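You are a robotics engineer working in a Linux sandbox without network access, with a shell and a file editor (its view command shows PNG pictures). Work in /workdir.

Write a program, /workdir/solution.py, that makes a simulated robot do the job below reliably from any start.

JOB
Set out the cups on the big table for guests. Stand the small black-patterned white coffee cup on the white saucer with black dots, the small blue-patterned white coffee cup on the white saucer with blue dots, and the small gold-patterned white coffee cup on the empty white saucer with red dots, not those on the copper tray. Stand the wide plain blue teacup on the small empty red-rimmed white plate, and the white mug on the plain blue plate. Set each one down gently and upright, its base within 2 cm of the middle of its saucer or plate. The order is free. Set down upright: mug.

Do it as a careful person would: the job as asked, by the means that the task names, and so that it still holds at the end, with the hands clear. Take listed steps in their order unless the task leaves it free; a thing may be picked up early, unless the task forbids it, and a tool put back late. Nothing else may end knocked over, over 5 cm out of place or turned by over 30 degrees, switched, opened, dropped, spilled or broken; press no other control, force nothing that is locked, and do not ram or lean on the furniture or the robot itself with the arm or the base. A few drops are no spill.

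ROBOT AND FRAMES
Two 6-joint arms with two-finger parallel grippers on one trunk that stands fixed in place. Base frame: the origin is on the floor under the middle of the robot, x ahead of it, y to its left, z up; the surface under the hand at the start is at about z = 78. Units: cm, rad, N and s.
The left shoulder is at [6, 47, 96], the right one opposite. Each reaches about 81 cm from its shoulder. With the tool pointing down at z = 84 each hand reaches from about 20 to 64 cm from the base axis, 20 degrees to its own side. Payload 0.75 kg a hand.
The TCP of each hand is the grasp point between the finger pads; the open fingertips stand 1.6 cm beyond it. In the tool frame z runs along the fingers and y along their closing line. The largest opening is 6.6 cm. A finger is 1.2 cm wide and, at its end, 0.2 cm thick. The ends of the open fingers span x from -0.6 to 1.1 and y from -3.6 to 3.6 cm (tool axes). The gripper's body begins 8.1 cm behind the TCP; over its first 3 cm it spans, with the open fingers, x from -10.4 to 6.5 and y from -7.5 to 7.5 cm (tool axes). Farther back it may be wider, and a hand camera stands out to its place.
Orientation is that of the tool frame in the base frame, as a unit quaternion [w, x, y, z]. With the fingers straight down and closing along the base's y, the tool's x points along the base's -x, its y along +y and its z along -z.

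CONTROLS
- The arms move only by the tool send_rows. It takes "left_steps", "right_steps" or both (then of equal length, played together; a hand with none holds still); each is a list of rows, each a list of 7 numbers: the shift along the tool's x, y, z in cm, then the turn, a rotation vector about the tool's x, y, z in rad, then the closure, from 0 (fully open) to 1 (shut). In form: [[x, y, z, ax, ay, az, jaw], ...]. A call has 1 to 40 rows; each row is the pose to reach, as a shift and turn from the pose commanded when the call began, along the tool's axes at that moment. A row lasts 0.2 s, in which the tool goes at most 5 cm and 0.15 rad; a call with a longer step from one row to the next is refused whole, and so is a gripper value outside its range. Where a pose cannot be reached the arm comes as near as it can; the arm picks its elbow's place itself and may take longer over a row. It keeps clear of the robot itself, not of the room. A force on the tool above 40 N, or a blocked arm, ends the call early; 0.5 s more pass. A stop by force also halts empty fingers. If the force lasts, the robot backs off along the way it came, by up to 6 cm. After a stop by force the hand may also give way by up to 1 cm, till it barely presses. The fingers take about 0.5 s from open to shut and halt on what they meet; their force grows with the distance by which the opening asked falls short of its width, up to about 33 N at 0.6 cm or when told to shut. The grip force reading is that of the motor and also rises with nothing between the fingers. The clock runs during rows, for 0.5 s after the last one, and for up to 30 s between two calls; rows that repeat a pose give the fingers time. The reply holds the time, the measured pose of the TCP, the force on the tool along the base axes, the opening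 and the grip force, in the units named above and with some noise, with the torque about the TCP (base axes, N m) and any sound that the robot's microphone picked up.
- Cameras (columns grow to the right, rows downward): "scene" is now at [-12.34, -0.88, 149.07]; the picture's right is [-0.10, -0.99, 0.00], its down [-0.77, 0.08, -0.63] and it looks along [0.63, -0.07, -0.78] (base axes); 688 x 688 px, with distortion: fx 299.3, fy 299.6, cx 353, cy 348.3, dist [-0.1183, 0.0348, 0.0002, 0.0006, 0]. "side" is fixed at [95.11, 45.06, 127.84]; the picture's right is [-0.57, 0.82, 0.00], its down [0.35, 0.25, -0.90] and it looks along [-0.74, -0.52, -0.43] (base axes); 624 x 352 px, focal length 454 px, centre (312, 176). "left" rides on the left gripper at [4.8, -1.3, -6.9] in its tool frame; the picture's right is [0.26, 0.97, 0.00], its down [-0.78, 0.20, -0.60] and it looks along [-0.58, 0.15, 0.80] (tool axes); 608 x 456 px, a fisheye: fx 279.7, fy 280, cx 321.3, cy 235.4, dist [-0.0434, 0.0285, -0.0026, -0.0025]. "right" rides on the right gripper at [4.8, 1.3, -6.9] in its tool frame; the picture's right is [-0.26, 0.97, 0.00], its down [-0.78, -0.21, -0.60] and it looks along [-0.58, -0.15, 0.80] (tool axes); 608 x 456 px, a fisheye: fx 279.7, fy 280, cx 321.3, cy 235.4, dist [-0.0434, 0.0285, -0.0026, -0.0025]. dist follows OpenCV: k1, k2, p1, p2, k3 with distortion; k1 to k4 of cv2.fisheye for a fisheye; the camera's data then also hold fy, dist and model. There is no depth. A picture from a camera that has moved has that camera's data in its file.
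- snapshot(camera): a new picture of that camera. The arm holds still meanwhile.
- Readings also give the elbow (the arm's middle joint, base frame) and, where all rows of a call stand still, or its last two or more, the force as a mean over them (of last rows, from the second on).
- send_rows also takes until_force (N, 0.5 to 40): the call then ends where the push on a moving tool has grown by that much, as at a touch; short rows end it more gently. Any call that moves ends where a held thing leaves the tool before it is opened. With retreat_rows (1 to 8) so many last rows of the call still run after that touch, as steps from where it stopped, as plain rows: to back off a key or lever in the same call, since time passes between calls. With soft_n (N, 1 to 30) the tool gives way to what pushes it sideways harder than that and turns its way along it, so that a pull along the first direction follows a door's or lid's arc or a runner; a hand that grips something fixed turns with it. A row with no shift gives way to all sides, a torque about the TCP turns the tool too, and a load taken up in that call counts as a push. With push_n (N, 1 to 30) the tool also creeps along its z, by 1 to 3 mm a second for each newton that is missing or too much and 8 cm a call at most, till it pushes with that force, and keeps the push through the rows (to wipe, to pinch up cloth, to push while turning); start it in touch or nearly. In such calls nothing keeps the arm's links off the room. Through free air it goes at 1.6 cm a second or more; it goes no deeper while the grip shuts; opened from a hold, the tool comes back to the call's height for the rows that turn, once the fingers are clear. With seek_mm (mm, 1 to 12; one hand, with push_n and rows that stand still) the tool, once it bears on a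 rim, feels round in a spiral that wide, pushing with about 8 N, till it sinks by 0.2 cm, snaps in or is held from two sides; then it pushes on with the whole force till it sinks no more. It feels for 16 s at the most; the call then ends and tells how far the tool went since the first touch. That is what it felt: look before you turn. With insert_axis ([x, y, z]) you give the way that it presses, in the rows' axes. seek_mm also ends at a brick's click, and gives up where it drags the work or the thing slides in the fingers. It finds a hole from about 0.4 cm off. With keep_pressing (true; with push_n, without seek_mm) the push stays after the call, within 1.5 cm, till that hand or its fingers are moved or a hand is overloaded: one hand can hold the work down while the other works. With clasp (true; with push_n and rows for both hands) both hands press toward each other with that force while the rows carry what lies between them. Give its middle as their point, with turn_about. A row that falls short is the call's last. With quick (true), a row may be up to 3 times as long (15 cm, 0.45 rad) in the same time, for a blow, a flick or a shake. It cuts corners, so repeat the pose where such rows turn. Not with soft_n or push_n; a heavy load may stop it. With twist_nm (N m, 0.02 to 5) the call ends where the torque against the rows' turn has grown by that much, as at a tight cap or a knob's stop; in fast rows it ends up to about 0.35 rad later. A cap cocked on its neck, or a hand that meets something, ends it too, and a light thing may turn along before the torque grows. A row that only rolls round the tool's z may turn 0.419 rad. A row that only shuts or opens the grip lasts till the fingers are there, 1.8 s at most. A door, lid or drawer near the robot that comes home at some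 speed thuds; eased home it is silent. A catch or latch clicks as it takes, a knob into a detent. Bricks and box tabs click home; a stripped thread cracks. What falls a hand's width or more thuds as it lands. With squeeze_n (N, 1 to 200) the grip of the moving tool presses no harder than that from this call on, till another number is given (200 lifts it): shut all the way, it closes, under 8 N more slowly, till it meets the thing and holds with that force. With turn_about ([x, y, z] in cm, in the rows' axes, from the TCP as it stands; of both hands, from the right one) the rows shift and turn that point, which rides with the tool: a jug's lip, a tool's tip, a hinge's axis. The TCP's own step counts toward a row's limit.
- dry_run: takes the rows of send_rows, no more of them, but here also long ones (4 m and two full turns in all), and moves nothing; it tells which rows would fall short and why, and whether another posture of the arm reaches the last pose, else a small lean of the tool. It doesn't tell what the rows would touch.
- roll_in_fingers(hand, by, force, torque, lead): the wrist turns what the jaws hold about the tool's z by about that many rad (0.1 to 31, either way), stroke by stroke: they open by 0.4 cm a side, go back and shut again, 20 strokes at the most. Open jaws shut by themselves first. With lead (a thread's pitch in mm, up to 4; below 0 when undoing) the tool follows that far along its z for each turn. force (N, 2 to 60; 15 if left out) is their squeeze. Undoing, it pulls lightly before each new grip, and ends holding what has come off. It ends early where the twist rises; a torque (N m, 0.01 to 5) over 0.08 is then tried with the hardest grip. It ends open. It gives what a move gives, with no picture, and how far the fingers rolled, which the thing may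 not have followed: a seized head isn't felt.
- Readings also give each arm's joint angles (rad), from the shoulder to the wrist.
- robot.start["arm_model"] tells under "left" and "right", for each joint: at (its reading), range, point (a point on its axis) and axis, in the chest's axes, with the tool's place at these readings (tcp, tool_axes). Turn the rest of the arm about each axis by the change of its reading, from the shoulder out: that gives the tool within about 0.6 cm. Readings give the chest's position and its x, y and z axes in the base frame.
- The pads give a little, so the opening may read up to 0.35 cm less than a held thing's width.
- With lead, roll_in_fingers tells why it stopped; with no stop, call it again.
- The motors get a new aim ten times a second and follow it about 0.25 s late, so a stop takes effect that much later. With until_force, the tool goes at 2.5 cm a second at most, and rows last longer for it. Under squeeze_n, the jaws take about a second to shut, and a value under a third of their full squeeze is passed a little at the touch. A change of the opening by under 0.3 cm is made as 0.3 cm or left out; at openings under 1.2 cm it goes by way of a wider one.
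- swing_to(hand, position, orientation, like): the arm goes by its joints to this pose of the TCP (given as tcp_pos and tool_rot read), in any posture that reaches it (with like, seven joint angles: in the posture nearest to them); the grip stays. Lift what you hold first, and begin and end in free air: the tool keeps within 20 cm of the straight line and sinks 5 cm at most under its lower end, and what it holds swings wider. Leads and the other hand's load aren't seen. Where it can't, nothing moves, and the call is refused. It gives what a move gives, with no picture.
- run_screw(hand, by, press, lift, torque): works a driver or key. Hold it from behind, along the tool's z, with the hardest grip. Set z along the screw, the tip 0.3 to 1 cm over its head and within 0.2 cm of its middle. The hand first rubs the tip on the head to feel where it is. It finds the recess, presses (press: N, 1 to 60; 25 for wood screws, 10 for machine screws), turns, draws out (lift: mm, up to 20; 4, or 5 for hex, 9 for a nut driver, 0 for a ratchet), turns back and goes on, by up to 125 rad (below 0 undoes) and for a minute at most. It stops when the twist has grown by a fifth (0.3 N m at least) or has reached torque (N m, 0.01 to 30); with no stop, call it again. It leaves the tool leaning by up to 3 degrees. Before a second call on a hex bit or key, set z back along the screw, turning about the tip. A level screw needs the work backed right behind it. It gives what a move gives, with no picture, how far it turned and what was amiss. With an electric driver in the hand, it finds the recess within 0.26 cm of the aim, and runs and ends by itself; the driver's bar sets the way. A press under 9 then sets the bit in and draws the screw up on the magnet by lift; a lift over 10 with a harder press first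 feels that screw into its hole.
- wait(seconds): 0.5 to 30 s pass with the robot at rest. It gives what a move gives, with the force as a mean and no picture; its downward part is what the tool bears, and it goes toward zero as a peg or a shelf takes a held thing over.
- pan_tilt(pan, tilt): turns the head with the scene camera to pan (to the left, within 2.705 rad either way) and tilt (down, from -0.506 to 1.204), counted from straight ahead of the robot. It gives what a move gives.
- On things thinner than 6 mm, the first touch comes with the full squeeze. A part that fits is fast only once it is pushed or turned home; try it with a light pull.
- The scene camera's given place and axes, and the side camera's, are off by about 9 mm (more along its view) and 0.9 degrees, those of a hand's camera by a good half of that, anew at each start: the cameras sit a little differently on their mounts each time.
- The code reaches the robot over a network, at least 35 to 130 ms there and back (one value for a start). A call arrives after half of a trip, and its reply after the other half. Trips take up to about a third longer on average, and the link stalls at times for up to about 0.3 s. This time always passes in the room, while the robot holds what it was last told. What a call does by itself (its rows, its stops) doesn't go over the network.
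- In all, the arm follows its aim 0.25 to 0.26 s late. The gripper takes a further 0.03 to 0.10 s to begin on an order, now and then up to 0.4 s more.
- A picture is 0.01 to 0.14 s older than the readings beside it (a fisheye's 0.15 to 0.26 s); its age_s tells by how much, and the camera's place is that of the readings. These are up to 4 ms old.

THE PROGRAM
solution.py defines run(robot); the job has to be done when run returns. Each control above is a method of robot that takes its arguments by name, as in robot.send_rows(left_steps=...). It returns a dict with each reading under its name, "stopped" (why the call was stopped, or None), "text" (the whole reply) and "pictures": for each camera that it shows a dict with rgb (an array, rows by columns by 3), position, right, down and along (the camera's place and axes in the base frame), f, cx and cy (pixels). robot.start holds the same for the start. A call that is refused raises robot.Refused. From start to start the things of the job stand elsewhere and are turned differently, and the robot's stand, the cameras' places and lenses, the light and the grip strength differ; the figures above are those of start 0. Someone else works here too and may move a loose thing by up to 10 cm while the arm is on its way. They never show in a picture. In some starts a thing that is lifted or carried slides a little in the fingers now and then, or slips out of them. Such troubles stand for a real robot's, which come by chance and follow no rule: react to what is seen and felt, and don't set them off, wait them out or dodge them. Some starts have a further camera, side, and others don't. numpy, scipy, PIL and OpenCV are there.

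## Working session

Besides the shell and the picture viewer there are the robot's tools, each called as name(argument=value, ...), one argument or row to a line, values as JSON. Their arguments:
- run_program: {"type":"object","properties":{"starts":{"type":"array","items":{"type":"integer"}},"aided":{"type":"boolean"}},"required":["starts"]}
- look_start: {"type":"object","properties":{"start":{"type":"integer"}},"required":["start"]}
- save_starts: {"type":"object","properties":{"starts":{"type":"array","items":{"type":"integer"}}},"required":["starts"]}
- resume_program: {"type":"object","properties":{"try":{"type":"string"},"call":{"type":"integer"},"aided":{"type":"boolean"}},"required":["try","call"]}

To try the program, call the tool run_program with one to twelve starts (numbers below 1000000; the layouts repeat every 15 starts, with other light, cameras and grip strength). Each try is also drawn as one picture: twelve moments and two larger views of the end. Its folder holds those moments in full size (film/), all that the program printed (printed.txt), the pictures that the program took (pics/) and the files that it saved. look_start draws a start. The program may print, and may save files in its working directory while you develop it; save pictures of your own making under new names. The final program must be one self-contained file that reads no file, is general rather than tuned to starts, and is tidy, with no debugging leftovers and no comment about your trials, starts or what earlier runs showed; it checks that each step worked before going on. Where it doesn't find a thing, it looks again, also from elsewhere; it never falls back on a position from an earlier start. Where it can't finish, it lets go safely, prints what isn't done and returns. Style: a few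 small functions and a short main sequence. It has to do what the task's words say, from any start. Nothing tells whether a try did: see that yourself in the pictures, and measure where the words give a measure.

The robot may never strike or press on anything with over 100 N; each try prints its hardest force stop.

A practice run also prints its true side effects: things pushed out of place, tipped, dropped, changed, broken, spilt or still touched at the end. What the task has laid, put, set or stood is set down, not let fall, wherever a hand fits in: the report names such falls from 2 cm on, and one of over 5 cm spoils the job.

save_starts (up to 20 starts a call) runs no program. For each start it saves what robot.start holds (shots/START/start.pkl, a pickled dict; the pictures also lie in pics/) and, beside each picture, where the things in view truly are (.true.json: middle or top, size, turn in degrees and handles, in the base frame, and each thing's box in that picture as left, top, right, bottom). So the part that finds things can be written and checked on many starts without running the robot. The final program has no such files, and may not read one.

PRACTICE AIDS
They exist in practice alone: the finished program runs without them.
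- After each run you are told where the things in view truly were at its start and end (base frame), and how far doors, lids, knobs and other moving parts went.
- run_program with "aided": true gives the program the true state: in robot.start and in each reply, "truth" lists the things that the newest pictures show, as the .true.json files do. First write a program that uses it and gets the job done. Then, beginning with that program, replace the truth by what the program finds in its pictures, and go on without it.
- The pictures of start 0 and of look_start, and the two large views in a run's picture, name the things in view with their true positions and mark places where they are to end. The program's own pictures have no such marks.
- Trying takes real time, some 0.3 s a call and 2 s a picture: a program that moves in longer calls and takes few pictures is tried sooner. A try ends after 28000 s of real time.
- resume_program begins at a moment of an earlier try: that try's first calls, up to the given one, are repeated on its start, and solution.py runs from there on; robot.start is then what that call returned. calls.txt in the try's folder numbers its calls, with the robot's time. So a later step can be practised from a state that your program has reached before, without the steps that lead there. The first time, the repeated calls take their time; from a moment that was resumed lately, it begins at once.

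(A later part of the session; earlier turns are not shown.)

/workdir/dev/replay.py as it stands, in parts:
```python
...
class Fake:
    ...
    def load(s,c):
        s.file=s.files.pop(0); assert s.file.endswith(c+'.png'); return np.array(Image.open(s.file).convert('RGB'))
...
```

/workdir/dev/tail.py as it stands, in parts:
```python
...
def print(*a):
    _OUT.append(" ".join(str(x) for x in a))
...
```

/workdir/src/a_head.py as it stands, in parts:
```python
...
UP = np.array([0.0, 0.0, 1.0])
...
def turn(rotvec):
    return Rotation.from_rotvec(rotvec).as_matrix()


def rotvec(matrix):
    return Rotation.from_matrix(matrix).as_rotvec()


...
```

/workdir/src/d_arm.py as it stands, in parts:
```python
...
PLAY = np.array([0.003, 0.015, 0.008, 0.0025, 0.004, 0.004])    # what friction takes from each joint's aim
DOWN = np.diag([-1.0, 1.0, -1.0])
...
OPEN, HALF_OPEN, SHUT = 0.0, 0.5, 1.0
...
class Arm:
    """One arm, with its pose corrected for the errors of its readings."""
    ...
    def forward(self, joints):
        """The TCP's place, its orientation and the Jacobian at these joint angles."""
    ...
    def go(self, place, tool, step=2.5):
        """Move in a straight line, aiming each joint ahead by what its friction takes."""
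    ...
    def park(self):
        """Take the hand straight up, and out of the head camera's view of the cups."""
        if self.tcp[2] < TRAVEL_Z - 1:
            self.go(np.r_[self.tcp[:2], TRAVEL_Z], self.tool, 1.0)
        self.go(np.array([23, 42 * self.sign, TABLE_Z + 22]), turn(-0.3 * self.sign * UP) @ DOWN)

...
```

```bash
cd /workdir && cat src/b_vision.py src/c_table.py
```

```text
# ---------------------------------------------------------------- pictures

class View:
    """A picture with its camera's pose, its edge directions and its colour tones."""

    def __init__(self, picture):
        self.lens = picture
        self.position = np.array(picture["position"], float)
        self.axes = np.array([picture["right"], picture["down"], picture["along"]], float)
        self.rgb = cv2.GaussianBlur(picture["rgb"].astype(np.float32), (0, 0), 0.6)
        red, green, blue = cv2.split(self.rgb)
        light = self.rgb.mean(2)
        tone = np.log((red + 5) / (blue + 5))
        wood = (tone > 0.3) & (light > 50)
        self.tone = tone - np.median(tone[wood])
        self.light = light / np.median(light[wood])
        channels = np.dstack([light, 1.5 * (red - blue), 1.5 * (red - green)])
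        gx, gy = (cv2.Sobel(channels, cv2.CV_32F, *d) / 8 for d in ((1, 0), (0, 1)))
        xx, yy, xy = (gx * gx).sum(2), (gy * gy).sum(2), (gx * gy).sum(2)
        size = np.sqrt(xx + yy) + 1e-6
        floor = 0.1 * cv2.GaussianBlur(light, (0, 0), 6) + 1.5
        edges = np.dstack([yy - xx, -2 * xy]) / (size * (size + floor))[..., None]
        per_cm = picture["f"] / max(self.position[2] - TABLE_Z, 14)
        self.edges = [cv2.GaussianBlur(edges, (0, 0), per_cm * blur) for blur in (0.25, 0.12, 0.06, 0.02)]
        self.shown = np.ones_like(light)

    def project(self, points):
        lens, k = self.lens, self.lens["dist"]
        x, y, z = np.moveaxis((points - self.position) @ self.axes.T, -1, 0)
        if lens["model"] == "fisheye":
            r = np.hypot(x, y) + 1e-9
            angle = np.arctan2(r, z)
            scale = angle * np.polyval([k[3], k[2], k[1], k[0], 1], angle * angle) / r
            u, v = x * scale, y * scale
        else:
            x, y = x / z, y / z
            r2 = x * x + y * y
            scale = np.polyval([k[4], k[1], k[0], 1], r2)
            u = x * scale + 2 * k[2] * x * y + k[3] * (r2 + 2 * x * x)
            v = y * scale + 2 * k[3] * x * y + k[2] * (r2 + 2 * y * y)
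        return np.stack([u * lens["f"] + lens["cx"], v * lens["fy"] + lens["cy"]], -1)

    def sample(self, image, points):
        pixels = self.project(points).astype(np.float32)
        values = cv2.remap(image, pixels.reshape(-1, *pixels.shape[-2:]), None, cv2.INTER_LINEAR)
        return values.reshape(pixels.shape[:-1] + image.shape[2:])

    def hide(self, points):
        """Ignore the part of the picture that a thing with these corners covers."""
        hull = cv2.convexHull(np.int32(self.project(points)))
        cv2.fillConvexPoly(self.shown, hull, 0)
        cv2.polylines(self.shown, [hull], True, 0, 12)

    def edge_score(self, points, directions, level=3):
        """How well the picture's edges run along these points: 0 not at all, about 0.7 at best."""
        du, dv = np.moveaxis(unit(self.project(points + 0.05 * directions) - self.project(points)), -1, 0)
        edges = self.sample(self.edges[level], points)
        shown = self.sample(self.shown, points)
        match = edges[..., 0] * (du * du - dv * dv) + edges[..., 1] * 2 * du * dv
        return (match * shown).mean(-1) / np.maximum(shown.mean(-1), 0.4)


def best_fit(score, spread, count=150):
    """Maximise score(changes, level) by sampling, from blurred edges to sharp ones."""
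    rng = np.random.default_rng(0)
    mean, cov = np.zeros(len(spread)), np.diag(np.square(spread))
    for step in range(12):
        trials = rng.multivariate_normal(mean, cov, count)
        best = trials[np.argsort(-score(trials, step // 3))[:count // 10]]
        cov = 0.35 * cov + 0.65 * (best - mean).T @ (best - mean) / len(best)
        mean = best.mean(0)
    return mean, score(mean[None], 3)[0]


def outline(thing, eye):
    """Points and directions of the lines round the rim and, for a cup, of its silhouette."""
    shape = thing.shape
    lines = [thing.ring(shape.radius - inset, shape.height, np.r_[ROUND, 0]) for inset in {0, shape.wall}]
    if shape.is_cup:
        body = thing.body()
        rays = (body - eye) @ upright_to(unit(body.mean(0) - eye))
        hull = cv2.convexHull(np.float32(rays[:, :2] / rays[:, 2:]), returnPoints=False)[:, 0]
        lines.append(body[np.r_[hull, hull[0]]])
    return [np.vstack(part) for part in zip(*(along(line, len(ROUND)) for line in lines))]


def fit(view, thing, spread, doubt):
    """Shift a thing (x, y, z) and tip it (about x, y) until its outline lies on the edges; doubt prices each change."""
    points, directions = outline(thing, view.position)

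    def score(changes, level):
        turns = turn(changes[:, 3:] @ np.eye(2, 3)).transpose(0, 2, 1)
        moved = (points - thing.rim) @ turns + thing.rim + changes[:, None, :3]
        return view.edge_score(moved, directions @ turns, level) - changes ** 2 @ np.array(doubt)

    change, value = best_fit(score, spread, 400 if spread[3] else 150)
    axis = turn([*change[3:], 0]) @ thing.axis
    return replace(thing, base=thing.rim + change[:3] - axis * thing.shape.height, axis=axis, score=value)


def glaze_match(view, thing):
    """The share of a thing's visible outside that has its glaze's colour."""
    shape = thing.shape
    if shape.is_cup:
        angles = bearing(view.position - thing.base) + np.linspace(-1, 1, 24)
        points = thing.ring(0.97 * shape.radius, 0.7 * shape.height, angles)
    else:
        points = thing.ring(shape.radius - 1.6, shape.height - 0.4)
    lit = view.sample(view.light, points) > 0.55
    return np.mean(lit & (np.abs(view.sample(view.tone, points) - shape.tone) < 0.25 * abs(shape.tone) + 0.2))


def saucer_print(view, thing):
    """How much red, green and blue the six dots of a saucer take from its white."""
    angles = np.linspace(0, 2 * np.pi, 144, endpoint=False)
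    ring = np.log(view.sample(view.rgb, thing.ring(4.0, 1.2, angles)) + 5)
    ink = np.median((np.minimum(np.roll(ring, 8, 0), np.roll(ring, -8, 0)) - ring).reshape(6, -1, 3), 0)
    return ink[ink.sum(1).argmax()]


def cup_print(view, thing):
    """How much red, green and blue the flowers on a coffee cup take from its white."""
    angles = bearing(view.position - thing.base) + np.linspace(-0.8, 0.8, 41)
    left, middle, right = (np.log(view.sample(view.rgb, thing.ring(2.8, 3.4, angles + step)) + 5) for step in (-0.28, 0, 0.28))
    darkest = np.argsort((middle - np.minimum(left, right)).sum(1))[:7]
    return ((left + right) / 2 - middle)[darkest].mean(0)


def find_handle(view, cup):
    """The direction in which glaze shows with wood on both its sides; the known one breaks ties."""
    line = along(cup.shape.handle, 20)[0]
    points = np.array([[cup.ring(r, z, ROUND + step) for r, z in line] for step in (-0.3, 0, 0.3)])
    left, middle, right = np.clip(view.sample(view.tone, points) / cup.shape.tone, 0, 1)
    lit = view.sample(view.light, points[1]) > (0.55 if cup.shape.tone == WHITE else 0.1)
    evidence = np.maximum(middle * lit - np.maximum(left, right), 0) - np.maximum(1 - 2 * middle, 0)
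    votes = (evidence * view.sample(view.shown, points[1])).mean(0)
    return heading(ROUND[np.argmax(votes + 0.2 * heading(ROUND) @ cup.handle)])


def find(view, shape, low, high, count, base_z=TABLE_Z, slack=0.0):
    """The best places, within a rectangle of the table, for an upright thing of this shape."""
    xs, ys = np.arange(low[0], high[0], 0.5), np.arange(low[1], high[1], 0.5)
    grid = np.stack(np.meshgrid(xs, ys, [base_z], indexing="ij"), -1)[:, :, 0]
    rim = heading(ROUND) * (shape.radius - shape.wall / 2) + UP * shape.height
    scores = view.edge_score(grid[:, :, None] + rim, heading(ROUND + np.pi / 2), 0).astype(np.float32)
    peaks = scores >= cv2.dilate(scores, np.ones((7, 7)))
    places = grid[peaks][np.argsort(-scores[peaks])[:count]]
    found = [fit(view, Thing(shape, place), (0.4, 0.4, slack, 0, 0), (0, 0, 0.1, 0, 0)) for place in places]
    return sorted(found, key=lambda thing: -thing.score)


def track(view, thing):
    """The thing's exact place if it still stands about where it stood, or else None."""
    found = find(view, thing.shape, thing.base - 2.5, thing.base + 3, 2, thing.base[2], slack=0.3)[0]
    return replace(found, handle=thing.handle) if found.score > 0.35 and apart(found.base, thing.base) < 2.5 else None


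# ---------------------------------------------------------------- the map of the table

WORK_AREA = (17, -52), (60, 58)


def sightings(view, shape, dishes):
    """Things of this shape in the work area whose outline, glaze and print fit."""
    for thing in find(view, shape, *WORK_AREA, 9):
        for dish in dishes:
            if shape.is_cup and apart(thing.base, dish.base) < dish.shape.radius - 1:
                thing = fit(view, replace(thing, base=thing.base + UP * dish.shape.well), (0.4, 0.4, 0, 0, 0), np.zeros(5))
        if shape in (SAUCER, COFFEE_CUP):
            ink = (saucer_print if shape == SAUCER else cup_print)(view, thing)
            printed = ink.sum() > (0.3 if shape == SAUCER else 0.1)
            thing.hue = (ink[2] - ink[0]) / (np.abs(ink).sum() + 0.05) if printed else np.inf
        glaze = glaze_match(view, thing)
        if thing.score > (0.39 if shape.is_cup else 0.3) and glaze > 0.3:
            yield replace(thing, score=thing.score - 0.15 * (1 - glaze))


def mismatch(name, thing, known):
    """Below 0 if a sighting may be the thing of this name, by shape, print and last known place."""
    shape, hue = THINGS[name]
    moved = apart(thing.base, known[name].base) if name in known else 0
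    if thing.shape != shape or moved > 16:
        return 1
    return min(moved, 8) / 30 + min(5 * (thing.hue - hue) ** 2, 0.3) - thing.score


def overlap(a, b):
    return a.shape.is_cup == b.shape.is_cup and apart(a.base, b.base) < 0.8 * (a.shape.radius + b.shape.radius)


def recognise(view, names, known, fixed):
    """Share out these names among the sightings so that they fit best and no two things overlap."""
    dishes = [thing for thing in fixed if not thing.shape.is_cup]
    found = [thing for shape in {THINGS[name][0] for name in names} for thing in sightings(view, shape, dishes)]
    options = [[(cost, thing) for thing in found if (cost := mismatch(name, thing, known)) < 0] + [(0, None)] for name in names]
    for choice in sorted(itertools.product(*options), key=lambda choice: sum(cost for cost, _ in choice)):
        named = {name: thing for name, (_, thing) in zip(names, choice) if thing}
        if not any(overlap(a, b) for a, b in itertools.combinations([*named.values(), *fixed], 2)):
            return named


class Table:
    """What stands where."""

    def __init__(self, robot, arms):
        self.robot, self.arms = robot, arms
        self.things = {}
        self.seen = set()               # the names that the last survey found
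        self.placed = set()             # the cups that were set down on their dishes
        self.camera_error = np.zeros(3)

    def views(self):
        """Pictures from the head camera and then, if the hands are empty, from their cameras."""
        for pan in (0.0, 0.3, -0.3):
            self.robot.pan_tilt(pan=pan, tilt=0.95)
            view = View(self.robot.snapshot(camera="scene")["pictures"]["scene"])
            view.position -= self.camera_error
            yield view
        if not any(arm.holding for arm in self.arms):
            for arm, y in itertools.product(self.arms, (8, 32)):
                arm.go(np.array([26, y * arm.sign, TABLE_Z + 24]), DOWN)
                view = arm.look()
                arm.park()
                yield view

    def survey(self, wanted=THINGS):
        """Bring the map up to date, and look again from elsewhere while a wanted thing is missing."""
        self.seen = set()
        for view in self.views():
            for group in (JOBS.values(), JOBS.keys()):
                missing = [name for name in group if name not in self.seen]
                for name, thing in recognise(view, missing, self.things, [self.things[name] for name in self.seen]).items():
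                    if name in self.things and apart(self.things[name].base, thing.base) < 1.5:
                        thing.handle = self.things[name].handle
                    elif thing.shape.is_cup:
                        thing.handle = find_handle(view, thing)
                    self.things[name] = thing
                    self.seen.add(name)
            if self.seen >= set(wanted):
                break

    def is_set(self, cup):
        """Seen aslant, a dish seems half a centimetre nearer than it is, for its rim's thickness."""
        if cup not in self.placed or not self.seen >= {cup, JOBS[cup]}:
            return False
        dish = self.things[JOBS[cup]].base
        return apart(self.things[cup].base, dish + 0.5 * heading(bearing(dish))) < 1.5

    def obstacles(self, cup, with_body=False):
        """Upright cylinders (x, y, radius, top) for the other cups, or for this cup's handle too."""
        rows = []
        for name in self.things.keys() & JOBS.keys():
            thing = self.things[name]
            if name != cup:
                rows.append([*thing.base[:2], thing.shape.radius, thing.rim[2]])
            if name != cup or with_body:
                rows += [[x, y, 0.5, z + 0.5] for x, y, z in thing.handle_line()[:3]]
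        return np.array(rows + [[0, 0, 0, 0]])

    def dish_row(self):
        return np.median([thing.base[0] for thing in self.things.values() if not thing.shape.is_cup])

    def free_spot(self, cup, wish):
        """A bare place for this cup in front of the dishes, as near as may be to the wished one."""
        front = min(self.things[name].base[0] for name in self.things.keys() & JOBS.keys())
        xs, ys = np.arange(max(front, STAND_X + 9), self.dish_row()), np.arange(-40, 41)
        spots = np.array(list(itertools.product(xs, ys, [TABLE_Z])))
        others = [thing for name, thing in self.things.items() if name != cup]
        room = np.min([apart(spots, thing.base) - thing.shape.radius for thing in others], 0)
        crowding = np.maximum(self.things[cup].shape.radius + 4.5 - room, 0)
        return Thing(Shape(((0, 0),)), spots[np.argmin(apart(spots, wish) + 3 * crowding ** 2)])
```

```bash
cd /workdir && cat dev/moves.py; python3 dev/moves.py 011_start29 "gold cup" 106 128; python3 dev/moves.py 011_start27 "blue cup" 90 100; cat dev/t_touch.py
```

```text
import sys,pickle,glob
src=open('/workdir/dev/tail.py').read()
exec(open('/workdir/src/a_head.py').read()); exec(src[:src.index('class _Proxy')]); print=_print
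d,name,a,b=sys.argv[1],sys.argv[2],int(sys.argv[3]),int(sys.argv[4])
L=pickle.load(open(f'/workdir/runs/{d}/log.pkl','rb'))['log']
for i,(k,kw,r) in enumerate(L,1):
    if a<=i<=b:
        T=_truth(r.get('truth')).get(name); h='left' if 'left_steps' in kw else 'right'
        if k=='send_rows': print(i,r['clock'],h,len(kw[h+'_steps']),r[h+'_tcp_pos'],'gap',r[h+'_finger_gap'],'F',r[h+'_ft_force'],T,(r['stopped'] or '')[:40])
        else: print(i,k,kw,T)
106 snapshot {'camera': 'scene'} (array([ 23.25, -14.32,  78.  ]), 58.0, 0)
107 206.9 left 24 [20.29, -14.33, 90.63] gap 3.35 F [-6.7, 22.0, -1.3] (array([ 23.25, -14.32,  78.  ]), 58.0, 0) 
108 snapshot {'camera': 'left'} (array([ 23.25, -14.32,  78.  ]), 58.0, 0)
109 208.0 left 2 [20.18, -14.34, 91.13] gap 3.35 F [7.3, -25.2, -1.2] (array([ 23.25, -14.32,  78.  ]), 58.0, 0) 
110 209.6 left 5 [20.37, -14.7, 87.33] gap 3.35 F [0.6, -3.2, 5.7] (array([ 23.25, -14.32,  78.  ]), 58.0, 0) 
111 snapshot {'camera': 'left'} (array([ 23.25, -14.32,  78.  ]), 58.0, 0)
112 211.8 left 7 [20.39, -14.51, 84.01] gap 3.35 F [0.8, -4.0, 5.3] (array([ 23.25, -14.32,  78.  ]), 58.0, 0) 
113 213.0 left 4 [20.58, -14.4, 83.38] gap 3.33 F [0.1, -1.3, 5.5] (array([ 23.25, -14.32,  78.  ]), 58.0, 0) 
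114 215.5 left 10 [20.7, -14.4, 91.19] gap 3.35 F [0.2, 0.1, -9.0] (array([ 23.25, -14.32,  78.  ]), 58.0, 0) 
115 220.9 left 24 [22.77, 41.98, 100.03] gap 3.35 F [2.8, -1.1, -8.1] (array([ 23.25, -14.32,  78.  ]), 58.0, 0) 
116 pan_tilt {'pan': 0.0, 'tilt': 0.95} (array([ 23.25, -14.32,  78.  ]), 58.0, 0)
117 snapshot {'camera': 'scene'} (array([ 23.25, -14.32,  78.  ]), 58.0, 0)
118 231.8 left 24 [20.3, -14.11, 90.71] gap 3.35 F [-6.0, 23.2, -2.4] (array([ 23.25, -14.32,  78.  ]), 58.0, 0) 
119 snapshot {'camera': 'left'} (array([ 23.25, -14.32,  78.  ]), 58.0, 0)
120 233.0 left 2 [20.27, -14.56, 91.06] gap 3.35 F [1.4, -8.3, -5.7] (array([ 23.25, -14.32,  78.  ]), 58.0, 0) 
121 234.5 left 5 [20.36, -14.52, 87.14] gap 3.35 F [1.5, -3.6, 5.5] (array([ 23.25, -14.32,  78.  ]), 58.0, 0) 
122 snapshot {'camera': 'left'} (array([ 23.25, -14.32,  78.  ]), 58.0, 0)
123 236.7 left 7 [20.41, -14.48, 84.01] gap 3.35 F [0.6, 1.2, 5.2] (array([ 23.25, -14.32,  78.  ]), 58.0, 0) 
124 237.7 left 4 [20.45, -14.58, 83.6] gap 3.35 F [2.3, -4.8, 5.1] (array([ 23.25, -14.32,  78.  ]), 58.0, 0) 
125 240.3 left 10 [20.32, -14.42, 91.16] gap 3.35 F [-0.1, -0.2, -9.1] (array([ 23.25, -14.32,  78.  ]), 58.0, 0) 
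126 245.7 left 24 [22.78, 42.25, 99.85] gap 3.35 F [2.4, -1.6, -8.6] (array([ 23.25, -14.32,  78.  ]), 58.0, 0) 
127 pan_tilt {'pan': 0.0, 'tilt': 0.95} (array([ 23.25, -14.32,  78.  ]), 58.0, 0)
128 snapshot {'camera': 'scene'} (array([ 23.25, -14.32,  78.  ]), 58.0, 0)
90 181.8 right 22 [21.44, 8.9, 91.2] gap 3.29 F [-4.9, -20.3, -2.0] (array([23.84,  8.83, 78.  ]), -39.0, 0) 
91 snapshot {'camera': 'right'} (array([23.84,  8.83, 78.  ]), -39.0, 0)
92 183.0 right 2 [21.04, 9.19, 91.29] gap 3.29 F [6.3, 20.2, -1.1] (array([23.84,  8.83, 78.  ]), -39.0, 0) 
93 184.6 right 5 [21.05, 9.32, 86.05] gap 3.29 F [0.1, 3.5, 5.3] (array([23.84,  8.83, 78.  ]), -39.0, 0) 
94 snapshot {'camera': 'right'} (array([23.84,  8.83, 78.  ]), -39.0, 0)
95 186.7 right 7 [21.31, 8.85, 82.69] gap 3.29 F [-4.3, -10.4, 2.7] (array([23.84,  8.83, 78.  ]), -39.0, 0) 
96 187.9 right 4 [21.17, 9.09, 82.24] gap 3.29 F [1.4, 2.7, 5.5] (array([23.84,  8.83, 78.  ]), -39.0, 0) 
97 190.7 right 11 [20.8, 9.37, 91.33] gap 3.29 F [-0.1, 0.7, -7.1] (array([23.84,  8.83, 78.  ]), -39.0, 0) 
98 195.7 right 22 [22.78, -42.2, 99.8] gap 3.29 F [8.1, 4.7, 1.4] (array([23.84,  8.83, 78.  ]), -39.0, 0) 
99 pan_tilt {'pan': 0.0, 'tilt': 0.95} (array([23.84,  8.83, 78.  ]), -39.0, 0)
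100 snapshot {'camera': 'scene'} (array([23.84,  8.83, 78.  ]), -39.0, 0)
import sys,pickle,glob
exec(open('/workdir/solution.py').read()); print=_print
for d in sorted(glob.glob('/workdir/runs/%s*'%sys.argv[1])):
    D=pickle.load(open(d+'/log.pkl','rb')); L=D['log']; jaw={}
    for i,(k,kw,r) in enumerate(L):
        if k!='send_rows': continue
        s='left' if 'left_steps' in kw else 'right'; j=kw[s+'_steps'][-1][6]
        if jaw.get(s)==1 and j<1:
            T=_truth(r['truth']); n=min((n for n in JOBS if n in T),key=lambda n:apart(T[n][0],r[s+'_tcp_pos']))
            out=[]
            for q in range(i-6,i):
                if L[q][0]=='send_rows' and s+'_steps' in L[q][1]:
                    Tq=_truth(L[q][2]['truth']).get(n)
                    out.append('%.1f/%.0f[%.1f]'%(L[q][2][s+'_tcp_pos'][2]-L[i-1][2][s+'_tcp_pos'][2],L[q][2][s+'_ft_force'][2],Tq[0][2]-T[n][0][2] if Tq else 99))
            print(d[-7:],n[:5],' '.join(out))
        jaw[s]=j
```

```bash
cd /workdir && cat > dev/rows.py <<'E'
import sys,pickle
import numpy as np
np.set_printoptions(precision=3,suppress=True,linewidth=200)
d,a,b=sys.argv[1],int(sys.argv[2]),int(sys.argv[3])
L=pickle.load(open(f'/workdir/runs/{d}/log.pkl','rb'))['log']
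for i,(k,kw,r) in enumerate(L,1):
    if a<=i<=b and k=='send_rows':
        h='left' if 'left_steps' in kw else 'right'
        print(i,h,np.array(kw[h+'_steps'][-1]),'->',r[h+'_tcp_pos'],np.array(r[h+'_joint angles'])[[0,1,3,4,5,6]],r[h+'_ft_force'])
        if len(sys.argv)>4: print(r['text'][:600])
E
python3 dev/rows.py 011_start29 107 124; python3 dev/rows.py 011_start29 124 124 t; python3 dev/rows.py 011_start27 92 96; grep -n -A12 "PLAN gold" runs/011_start29/out.txt | cut -c1-170 | head -60
```

```text
107 left [-11.417 -55.552   9.67    0.33   -0.432   1.257   0.5  ] -> [20.29, -14.33, 90.63] [ 1.309  0.717  1.075  0.134  0.857 -0.281] [-6.7, 22.0, -1.3]
109 left [-1.308  0.187 -2.394 -0.004 -0.049 -0.002  0.5  ] -> [20.18, -14.34, 91.13] [ 1.307  0.705  1.086  0.155  0.848 -0.304] [7.3, -25.2, -1.2]
110 left [ 3.448 -0.045  5.634 -0.002  0.017 -0.01   0.5  ] -> [20.37, -14.7, 87.33] [ 1.307  0.747  1.145  0.168  0.723 -0.318] [0.6, -3.2, 5.7]
112 left [ 1.971  0.192  2.702 -0.     0.011 -0.004  0.5  ] -> [20.39, -14.51, 84.01] [ 1.307  0.789  1.183  0.182  0.648 -0.332] [0.8, -4.0, 5.3]
113 left [0.795 0.1   1.173 0.001 0.006 0.003 0.5  ] -> [20.58, -14.4, 83.38] [ 1.302  0.799  1.187  0.188  0.637 -0.34 ] [0.1, -1.3, 5.5]
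114 left [-5.925  0.1   -9.326 -0.009 -0.035  0.001  0.5  ] -> [20.7, -14.4, 91.19] [ 1.302  0.709  1.079  0.141  0.846 -0.284] [0.2, 0.1, -9.0]
115 left [ 44.191   5.439 -35.96   -0.325   0.46   -1.227   0.5  ] -> [22.77, 41.98, 100.03] [ 0.232 -0.606  2.313  0.052  1.44  -0.035] [2.8, -1.1, -8.1]
118 left [-11.828 -54.974  12.077   0.303  -0.405   1.246   0.5  ] -> [20.3, -14.11, 90.71] [ 1.307  0.71   1.086  0.136  0.857 -0.281] [-6.0, 23.2, -2.4]
120 left [-2.065  0.126 -2.596 -0.007 -0.067  0.005  0.5  ] -> [20.27, -14.56, 91.06] [ 1.307  0.71   1.08   0.148  0.841 -0.298] [1.4, -8.3, -5.7]
121 left [ 4.373 -0.096  5.697  0.006  0.038 -0.013  0.5  ] -> [20.36, -14.52, 87.14] [ 1.304  0.747  1.152  0.178  0.724 -0.326] [1.5, -3.6, 5.5]
123 left [ 1.64  -0.013  2.685 -0.005  0.005  0.003  0.5  ] -> [20.41, -14.48, 84.01] [ 1.306  0.792  1.175  0.182  0.66  -0.337] [0.6, 1.2, 5.2]
124 left [ 0.725  0.002  1.22  -0.001 -0.    -0.     0.5  ] -> [20.45, -14.58, 83.6] [ 1.306  0.801  1.176  0.182  0.648 -0.339] [2.3, -4.8, 5.1]
124 left [ 0.725  0.002  1.22  -0.001 -0.    -0.     0.5  ] -> [20.45, -14.58, 83.6] [ 1.306  0.801  1.176  0.182  0.648 -0.339] [2.3, -4.8, 5.1]
clock: 237.7
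left_tcp_pos: [20.45, -14.58, 83.6]
left_tool_rot: [0.192, 0.667, 0.697, -0.182]
left_ft_force: [2.3, -4.8, 5.1]
left_torque: [0.41, 0.13, -0.09]
left_finger_gap: 3.35
left_finger_force: 0.1
left_joint angles: [1.306, 0.801, 0.0, 1.176, 0.182, 0.648, -0.339]
left_elbow: [12.7, 22.2, 112.61]
left hand out of reach, approached as far as the arm can: row 2 (row 2: the arm would meet the robot's body; short by 0.4 cm and 0.0 rad)
right_tcp_pos: [22.63, -42.25, 100.16]
right_tool_rot: [0.013, -0.162, 0.986, 0.024]
right_ft_force: [1.6, 0.8, -0.6]
right_torque: [0.01, 0.01, -0.02]
right
92 right [-0.697  0.111 -1.92   0.023 -0.042  0.009  0.5  ] -> [21.04, 9.19, 91.29] [ 1.306  0.651  1.119  0.012  1.077 -0.335] [6.3, 20.2, -1.1]
93 right [ 2.501  0.536  7.152 -0.011  0.012 -0.003  0.5  ] -> [21.05, 9.32, 86.05] [ 1.306  0.691  1.234  0.016  0.888 -0.347] [0.1, 3.5, 5.3]
95 right [ 1.261  0.225  2.869 -0.007  0.017  0.011  0.5  ] -> [21.31, 8.85, 82.69] [ 1.297  0.742  1.255  0.026  0.845 -0.347] [-4.3, -10.4, 2.7]
96 right [ 0.046  0.612  1.165  0.008 -0.008 -0.019  0.5  ] -> [21.17, 9.09, 82.24] [ 1.3    0.747  1.262  0.024  0.819 -0.356] [1.4, 2.7, 5.5]
66:PLAN gold cup [ 23.05 -14.47  78.  ] left yaw -91 lean 30 -> dish [42.41 12.46 78.  ]
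67-   track #108 gold cup 0.57 shift [-0.03  0.07  0.16] err [-0.23 -0.08  0.16] tilt 0/0
68-   handle err 2 (was 2)
69-   pinch cost 7.5 left yaw -91 lean 30
70-   track #111 gold cup 0.55 shift [ 0.12  0.02 -0.03] err [-0.1  -0.06  0.13] tilt 0/0
71-   handle err 2 (was 2)
72-gold cup: a finger met its rim
73-survey #117 missing - | scores [0.62 0.71 0.51 0.56 0.64 0.53 0.43 0.6  0.62 0.71] | set {'black cup': 0.6, 'mug': 0.8, 'teacup': 0.7, 'blue cup': 0.6}
74-   map err [0.79 0.24 0.5  0.54 0.25 0.97 0.45 0.92 0.84 0.97]
75-   pinch cost 7.5 left yaw -91 lean 30
76:PLAN gold cup [ 23.05 -14.47  78.  ] left yaw -91 lean 30 -> dish [42.4  12.46 78.  ]
77-   track #119 gold cup 0.58 shift [-0.02  0.07  0.17] err [-0.22 -0.07  0.17] tilt 0/0
78-   handle err 2 (was 2)
79-   pinch cost 7.5 left yaw -91 lean 30
80-   track #122 gold cup 0.53 shift [ 0.13 -0.01 -0.04] err [-0.09 -0.09  0.13] tilt 0/0
81-   handle err 2 (was 2)
82-gold cup: a finger met its rim
83-survey #128 missing - | scores [0.62 0.71 0.51 0.56 0.64 0.53 0.42 0.6  0.62 0.71] | set {'black cup': 0.6, 'mug': 0.8, 'teacup': 0.7, 'blue cup': 0.6}
84-   map err [0.79 0.24 0.5  0.54 0.25 0.98 0.44 0.95 0.84 0.97]
85-   pinch cost 7.5 left yaw -91 lean 30
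86:PLAN gold cup [ 23.05 -14.46  78.  ] left yaw -91 lean 30 -> dish [42.4  12.46 78.  ]
87-   track #130 gold cup 0.58 shift [-0.02  0.09  0.16] err [-0.22 -0.05  0.16] tilt 0/0
88-   handle err 2 (was 2)
89-   pinch cost 7.5 left yaw -91 lean 30
90-   track #133 gold cup 0.54 shift [ 0.14 -0.02 -0.02] err [-0.08 -0.07  0.13] tilt 0/0
91-   handle err 2 (was 2)
92-   load #138 0.48 gap 0.31 slide [ 0.2  -0.36  0.5 ] turn 2 [ 23.04 -14.36  80.73] tilt 2 err [ 0.01 -0.16  0.13] tilt 2/4
93-   way [ 20.47 -14.39  85.74] [ 20.47 -14.39  87.21] [30.24 -0.96 87.25] [40.01 12.47 87.29] [40.01 12.47 87.29] yaw -89 lean 30
94-   load #142 0.38 gap 0.31 slide [0.02 0.02 0.07] turn 0 [42.19 12.15 82.14] tilt 1 err [ 0.11 -0.21  0.14] tilt 1/1
95-   track #142 red-dotted saucer 0.70 shift [ 0.61 -0.31  0.18] err [0.01 0.45 0.18] tilt 0/0
96-   set #149 gold cup err [-0.06 -0.19  0.21] tilt 0/0 true offset [0.21 0.5  0.5 ]
97-survey #153 missing - | scores [0.62 0.71 0.53 0.56 0.51 0.53 0.43 0.58 0.62 0.56] | set {'black cup': 0.7, 'mug': 0.8, 'teacup': 0.7, 'blue cup': 0.6, 'gold cup': 0.6
98-   map err [0.79 0.25 0.5  0.54 0.44 0.98 0.45 0.98 0.82 0.99]
```

```bash
cd /workdir && cat > dev/t_short.py <<'E'
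import sys,pickle,glob,re
import numpy as np
from scipy.spatial.transform import Rotation
np.set_printoptions(precision=2,suppress=True,linewidth=200)
for d in sorted(glob.glob('/workdir/runs/%s*'%sys.argv[1])):
    try: L=pickle.load(open(d+'/log.pkl','rb'))['log']
    except Exception: continue
    for i,(k,kw,r) in enumerate(L,1):
        if k=='send_rows':
            h='left' if 'left_steps' in kw else 'right'
            m=[l for l in r['text'].split('\n') if 'out of reach' in l]
            if m:
                w,x,y,z=r[h+'_tool_rot']; t=Rotation.from_quat([x,y,z,w]).as_matrix()
                print(d[-11:],i,h,r[h+'_tcp_pos'],'yaw %.0f lean %.0f'%(np.degrees(np.arctan2(-t[1,0],-t[0,0])),np.degrees(np.arccos(-t[2,2]))),'j0 %.2f'%r[h+'_joint angles'][0],m[0].split('can:')[1][:110])
E
python3 dev/t_short.py '0[01][019]' | cut -c1-190 | head -70; python3 - <<'E'
import pickle
s=pickle.load(open('/workdir/shots/0/start.pkl','rb'))
print(s['arm_model']['left'])
E
```

```text
010_start12 88 right [21.03, 9.05, 82.04] yaw 95 lean 18 j0 1.30  row 2 (row 2: the arm would meet the robot's body; short by 0.3 cm and 0.0 rad)
011_start27 96 right [21.17, 9.09, 82.24] yaw 95 lean 18 j0 1.30  row 3 (row 3: the arm would meet the robot's body; short by 0.4 cm and 0.0 rad)
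011_start27 107 right [21.09, 8.95, 81.95] yaw 94 lean 18 j0 1.30  row 3 (row 3: the arm would meet the robot's body; short by 0.5 cm and 0.0 rad)
011_start29 113 left [20.58, -14.4, 83.38] yaw -87 lean 31 j0 1.30  row 3 (row 3: the arm would meet the robot's body; short by 0.7 cm and 0.0 rad)
011_start29 124 left [20.45, -14.58, 83.6] yaw -88 lean 31 j0 1.31  row 2 (row 2: the arm would meet the robot's body; short by 0.4 cm and 0.0 rad)
011_start29 135 left [20.64, -14.44, 83.29] yaw -88 lean 31 j0 1.30  row 2 (row 2: the arm would meet the robot's body; short by 0.4 cm and 0.0 rad)
{'at': [1.04214, 0.17261, 0.0, 1.22784, -0.00105, 1.75161, 1.04126], 'range': [[-3.05433, 3.05433], [-1.81514, 1.22173], [0.0, 0.0], [0.03491, 3.10669], [-3.05433, 3.05433], [-1.8326, 2.19911], [-3.05433, 3.05433]], 'point': [[6.0, 47.0, -4.8], [6.0, 47.0, 0.0], [6.0, 47.0, 0.0], [11.56, 37.49, 28.53], [21.5, 20.47, 31.92], [26.47, 11.96, 33.62], [26.43, 12.06, 23.14]], 'axis': [[0.0, 0.0, -1.0], [0.8634, 0.5044, 0.0], [0.0, 0.0, 0.0], [0.8634, 0.5044, 0.0], [-0.4972, 0.851, -0.1695], [0.8633, 0.5046, 0.0011], [0.0044, -0.0096, 0.9999]], 'slides': [False, False, False, False, False, False, False], 'tcp': [26.39, 12.15, 13.64], 'tool_axes': [[-1.0, -0.0002, 0.0036], [-0.0002, 1.0, 0.0096], [-0.0036, 0.0096, -0.9999]]}
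```

```bash
cd /workdir && cat > dev/probe_guard.py <<'E'

def run(robot):
    import re
    arm = Arm(robot, "left")
    other = Arm(robot, "right"); other.park()
    arm.jaw = HALF_OPEN
    out = []
    for yaw in (-90, -60, -30, 0):
        for y in (-14, 0, 15, 28):
            if y == 28 and yaw == -90 and False: continue
            for lean in (0, 20):
                tool = turn(np.radians(yaw) * UP) @ DOWN @ turn([0, -np.radians(lean), 0])
                try:
                    arm.go(np.array([24, y, 93.0]), tool)
                except Trouble as t:
                    out.append(f"yaw {yaw} y {y} lean {lean}: {t}"); continue
                origin, axes, _ = arm.forward(arm.joints + PLAY * arm.lead)
                origin = origin - (arm.forward(arm.joints)[0] - arm.tcp)
                line = f"yaw {yaw} y {y} lean {lean}: "
                for x in (17, 18.5, 20, 21.5, 23):
                    zs = np.arange(93, 78, -0.5)
                    rows = [[*(np.array([x, y, z]) - origin) @ axes, *rotvec(axes.T @ tool), 0.5] for z in zs]
                    r = robot.dry_run(left_steps=np.array(rows).tolist())
                    m = re.search(r"rows? (\d+)", r["text"])
                    if not out and x == 17: out.append(r["text"][:400])
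                    line += f" x{x}:" + (f"{zs[int(m.group(1)) - 1]}{'b' if 'body' in r['text'] else 'r'}" if m and 'short' in r["text"] else "ok")
                out.append(line)
    print("\n".join(out))
E
cat src/a_head.py src/b_vision.py src/c_table.py src/d_arm.py dev/probe_guard.py > solution.py
```

```text
(no output)
```

run_program(
  starts=[29],
  aided=true,
)

```text
start 29: the program ran to its end; ended at 65 s after 157 calls; force stops 0; side effects: none; picture: runs/012_start29/film.png
truly, at the start (base frame, cm): black patterned coffee cup middle [28.7, 1.1, 80.6], turned 2.0 degrees; black patterned coffee saucer middle [43.0, -0.3, 78.8], turned -90.0 degrees; blue patterned coffee cup middle [27.1, 14.2, 80.6], turned -3.0 degrees; blue patterned coffee saucer middle [43.0, -12.3, 78.8], turned -90.0 degrees; gold patterned coffee cup middle [23.7, -13.6, 80.6], turned 58.0 degrees; tea saucer middle [43.0, 11.7, 78.8], turned -90.0 degrees; teacup middle [27.0, -26.9, 81.1], turned -90.0 degrees; meze plate middle [41.0, -26.0, 79.0], turned -90.0 degrees; mug middle [27.6, 27.7, 82.3], turned -90.0 degrees; blue dessert plate middle [42.2, 31.2, 79.0], turned 177.0 degrees; sugar cube middle [55.0, -19.1, 79.1], turned -91.0 degrees; sugar cube middle [55.0, -21.0, 79.1], turned -92.0 degrees; sugar cube middle [55.0, -22.9, 79.1], turned -90.0 degrees; sugar bowl middle [56.0, -21.2, 79.8], turned -90.0 degrees; sugar cube middle [57.0, -19.1, 79.1], turned -93.0 degrees; sugar cube middle [57.0, -21.0, 79.1], turned -93.0 degrees
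truly, at the end (base frame, cm): black patterned coffee cup middle [28.7, 1.1, 80.6], turned 2.0 degrees; black patterned coffee saucer middle [43.0, -0.3, 78.8], turned -90.0 degrees; blue patterned coffee cup middle [27.1, 14.2, 80.6], turned -3.0 degrees; blue patterned coffee saucer middle [43.0, -12.3, 78.8], turned -90.0 degrees; gold patterned coffee cup middle [23.7, -13.6, 80.6], turned 58.0 degrees; tea saucer middle [43.0, 11.7, 78.8], turned -90.0 degrees; teacup middle [27.0, -26.9, 81.1], turned -90.0 degrees; meze plate middle [41.0, -26.0, 79.0], turned -90.0 degrees; mug middle [27.6, 27.7, 82.3], turned -90.0 degrees; blue dessert plate middle [42.2, 31.2, 79.0], turned 177.0 degrees; cherry stoner plunger middle [56.5, 29.0, 96.2], slid to -0.0 (shut 0.0, open 4.6); cherry middle [54.8, 15.1, 79.7], turned -36.0 degrees; cherry stoner middle [58.0, 29.0, 84.5], turned -90.0 degrees; cherry middle [56.9, 17.1, 79.7], turned 52.0 degrees; walnut middle [53.2, -47.8, 79.9], turned -97.0 degrees; cherry dish middle [57.0, 15.0, 79.0], turned -90.0 degrees
truly, parts that move: cherry stoner plunger slides from 0 (shut) to 46 (open) mm: -0 at the start, -0 to -0 on the way, -0 at the end
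yaw -90 y -14 lean 0: a place is out of reach
yaw -90 y -14 lean 20:  x17:83.5b x18.5:83.5b x20:82.0b x21.5:79.0b x23:ok
yaw -90 y 0 lean 0:  x17:83.0b x18.5:83.0b x20:81.5b x21.5:78.5b x23:ok
yaw -90 y 0 lean 20:  x17:83.5b x18.5:83.5b x20:82.0b x21.5:79.0b x23:ok
yaw -90 y 15 lean 0:  x17:83.5b x18.5:83.5b x20:82.0b x21.5:78.5b x23:ok
yaw -90 y 15 lean 20:  x17:84.0b x18.5:84.0b x20:82.5b x21.5:79.5b x23:ok
yaw -90 y 28 lean 0:  x17:84.5b x18.5:84.5b x20:82.5b x21.5:79.0b x23:ok
yaw -90 y 28 lean 20:  x17:84.5b x18.5:84.5b x20:83.0b x21.5:80.0b x23:ok
yaw -60 y -14 lean 0: a place is out of reach
yaw -60 y -14 lean 20:  x17:83.5b x18.5:83.5b x20:82.0b x21.5:80.0b x23:ok
yaw -60 y 0 lean 0:  x17:83.0b x18.5:83.0b x20:81.5b x21.5:78.5b x23:ok
yaw -60 y 0 lean 20:  x17:83.5b x18.5:83.5b x20:82.0b x21.5:80.0b x23:ok
yaw -60 y 15 lean 0:  x17:84.0b x18.5:84.0b x20:82.5b x21.5:79.5b x23:ok
yaw -60 y 15 lean 20:  x17:84.5b x18.5:84.5b x20:83.0b x21.5:81.0b x23:79.0b
yaw -60 y 28 lean 0:  x17:84.5b x18.5:84.5b x20:83.0b x21.5:80.0b x23:ok
yaw -60 y 28 lean 20:  x17:84.5b x18.5:84.5b x20:83.5b x21.5:81.5b x23:79.5b
yaw -30 y -14 lean 0: a place is out of reach
yaw -30 y -14 lean 20: a place is out of reach
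yaw -30 y 0 lean 0:  x17:83.5b x18.5:83.5b x20:81.5b x21.5:ok x23:ok
yaw -30 y 0 lean 20:  x17:83.5b x18.5:83.5b x20:81.5b x21.5:79.5b x23:ok
yaw -30 y 15 lean 0:  x17:84.0b x18.5:84.0b x20:81.0b x21.5:ok x23:ok
yaw -30 y 15 lean 20:  x17:84.5b x18.5:84.0b x20:82.0b x21.5:80.5b x23:79.0b
yaw -30 y 28 lean 0:  x17:84.0b x18.5:84.0b x20:81.5b x21.5:ok x23:ok
yaw -30 y 28 lean 20:  x17:84.5b x18.5:84.5b x20:82.5b x21.5:80.5b x23:79.5b
yaw 0 y -14 lean 0: a place is out of reach
yaw 0 y -14 lean 20: a place is out of reach
yaw 0 y 0 lean 0:  x17:83.5b x18.5:83.5b x20:ok x21.5:ok x23:ok
yaw 0 y 0 lean 20:  x17:83.5b x18.5:82.0b x20:79.5b x21.5:ok x23:ok
yaw 0 y 15 lean 0:  x17:84.0b x18.5:83.0b x20:ok x21.5:ok x23:ok
yaw 0 y 15 lean 20:  x17:84.5b x18.5:83.0b x20:80.5b x21.5:79.0b x23:ok
yaw 0 y 28 lean 0:  x17:84.5b x18.5:83.0b x20:ok x21.5:ok x23:ok
yaw 0 y 28 lean 20:  x17:84.5b x18.5:83.0b x20:80.5b x21.5:79.5b x23:ok
```

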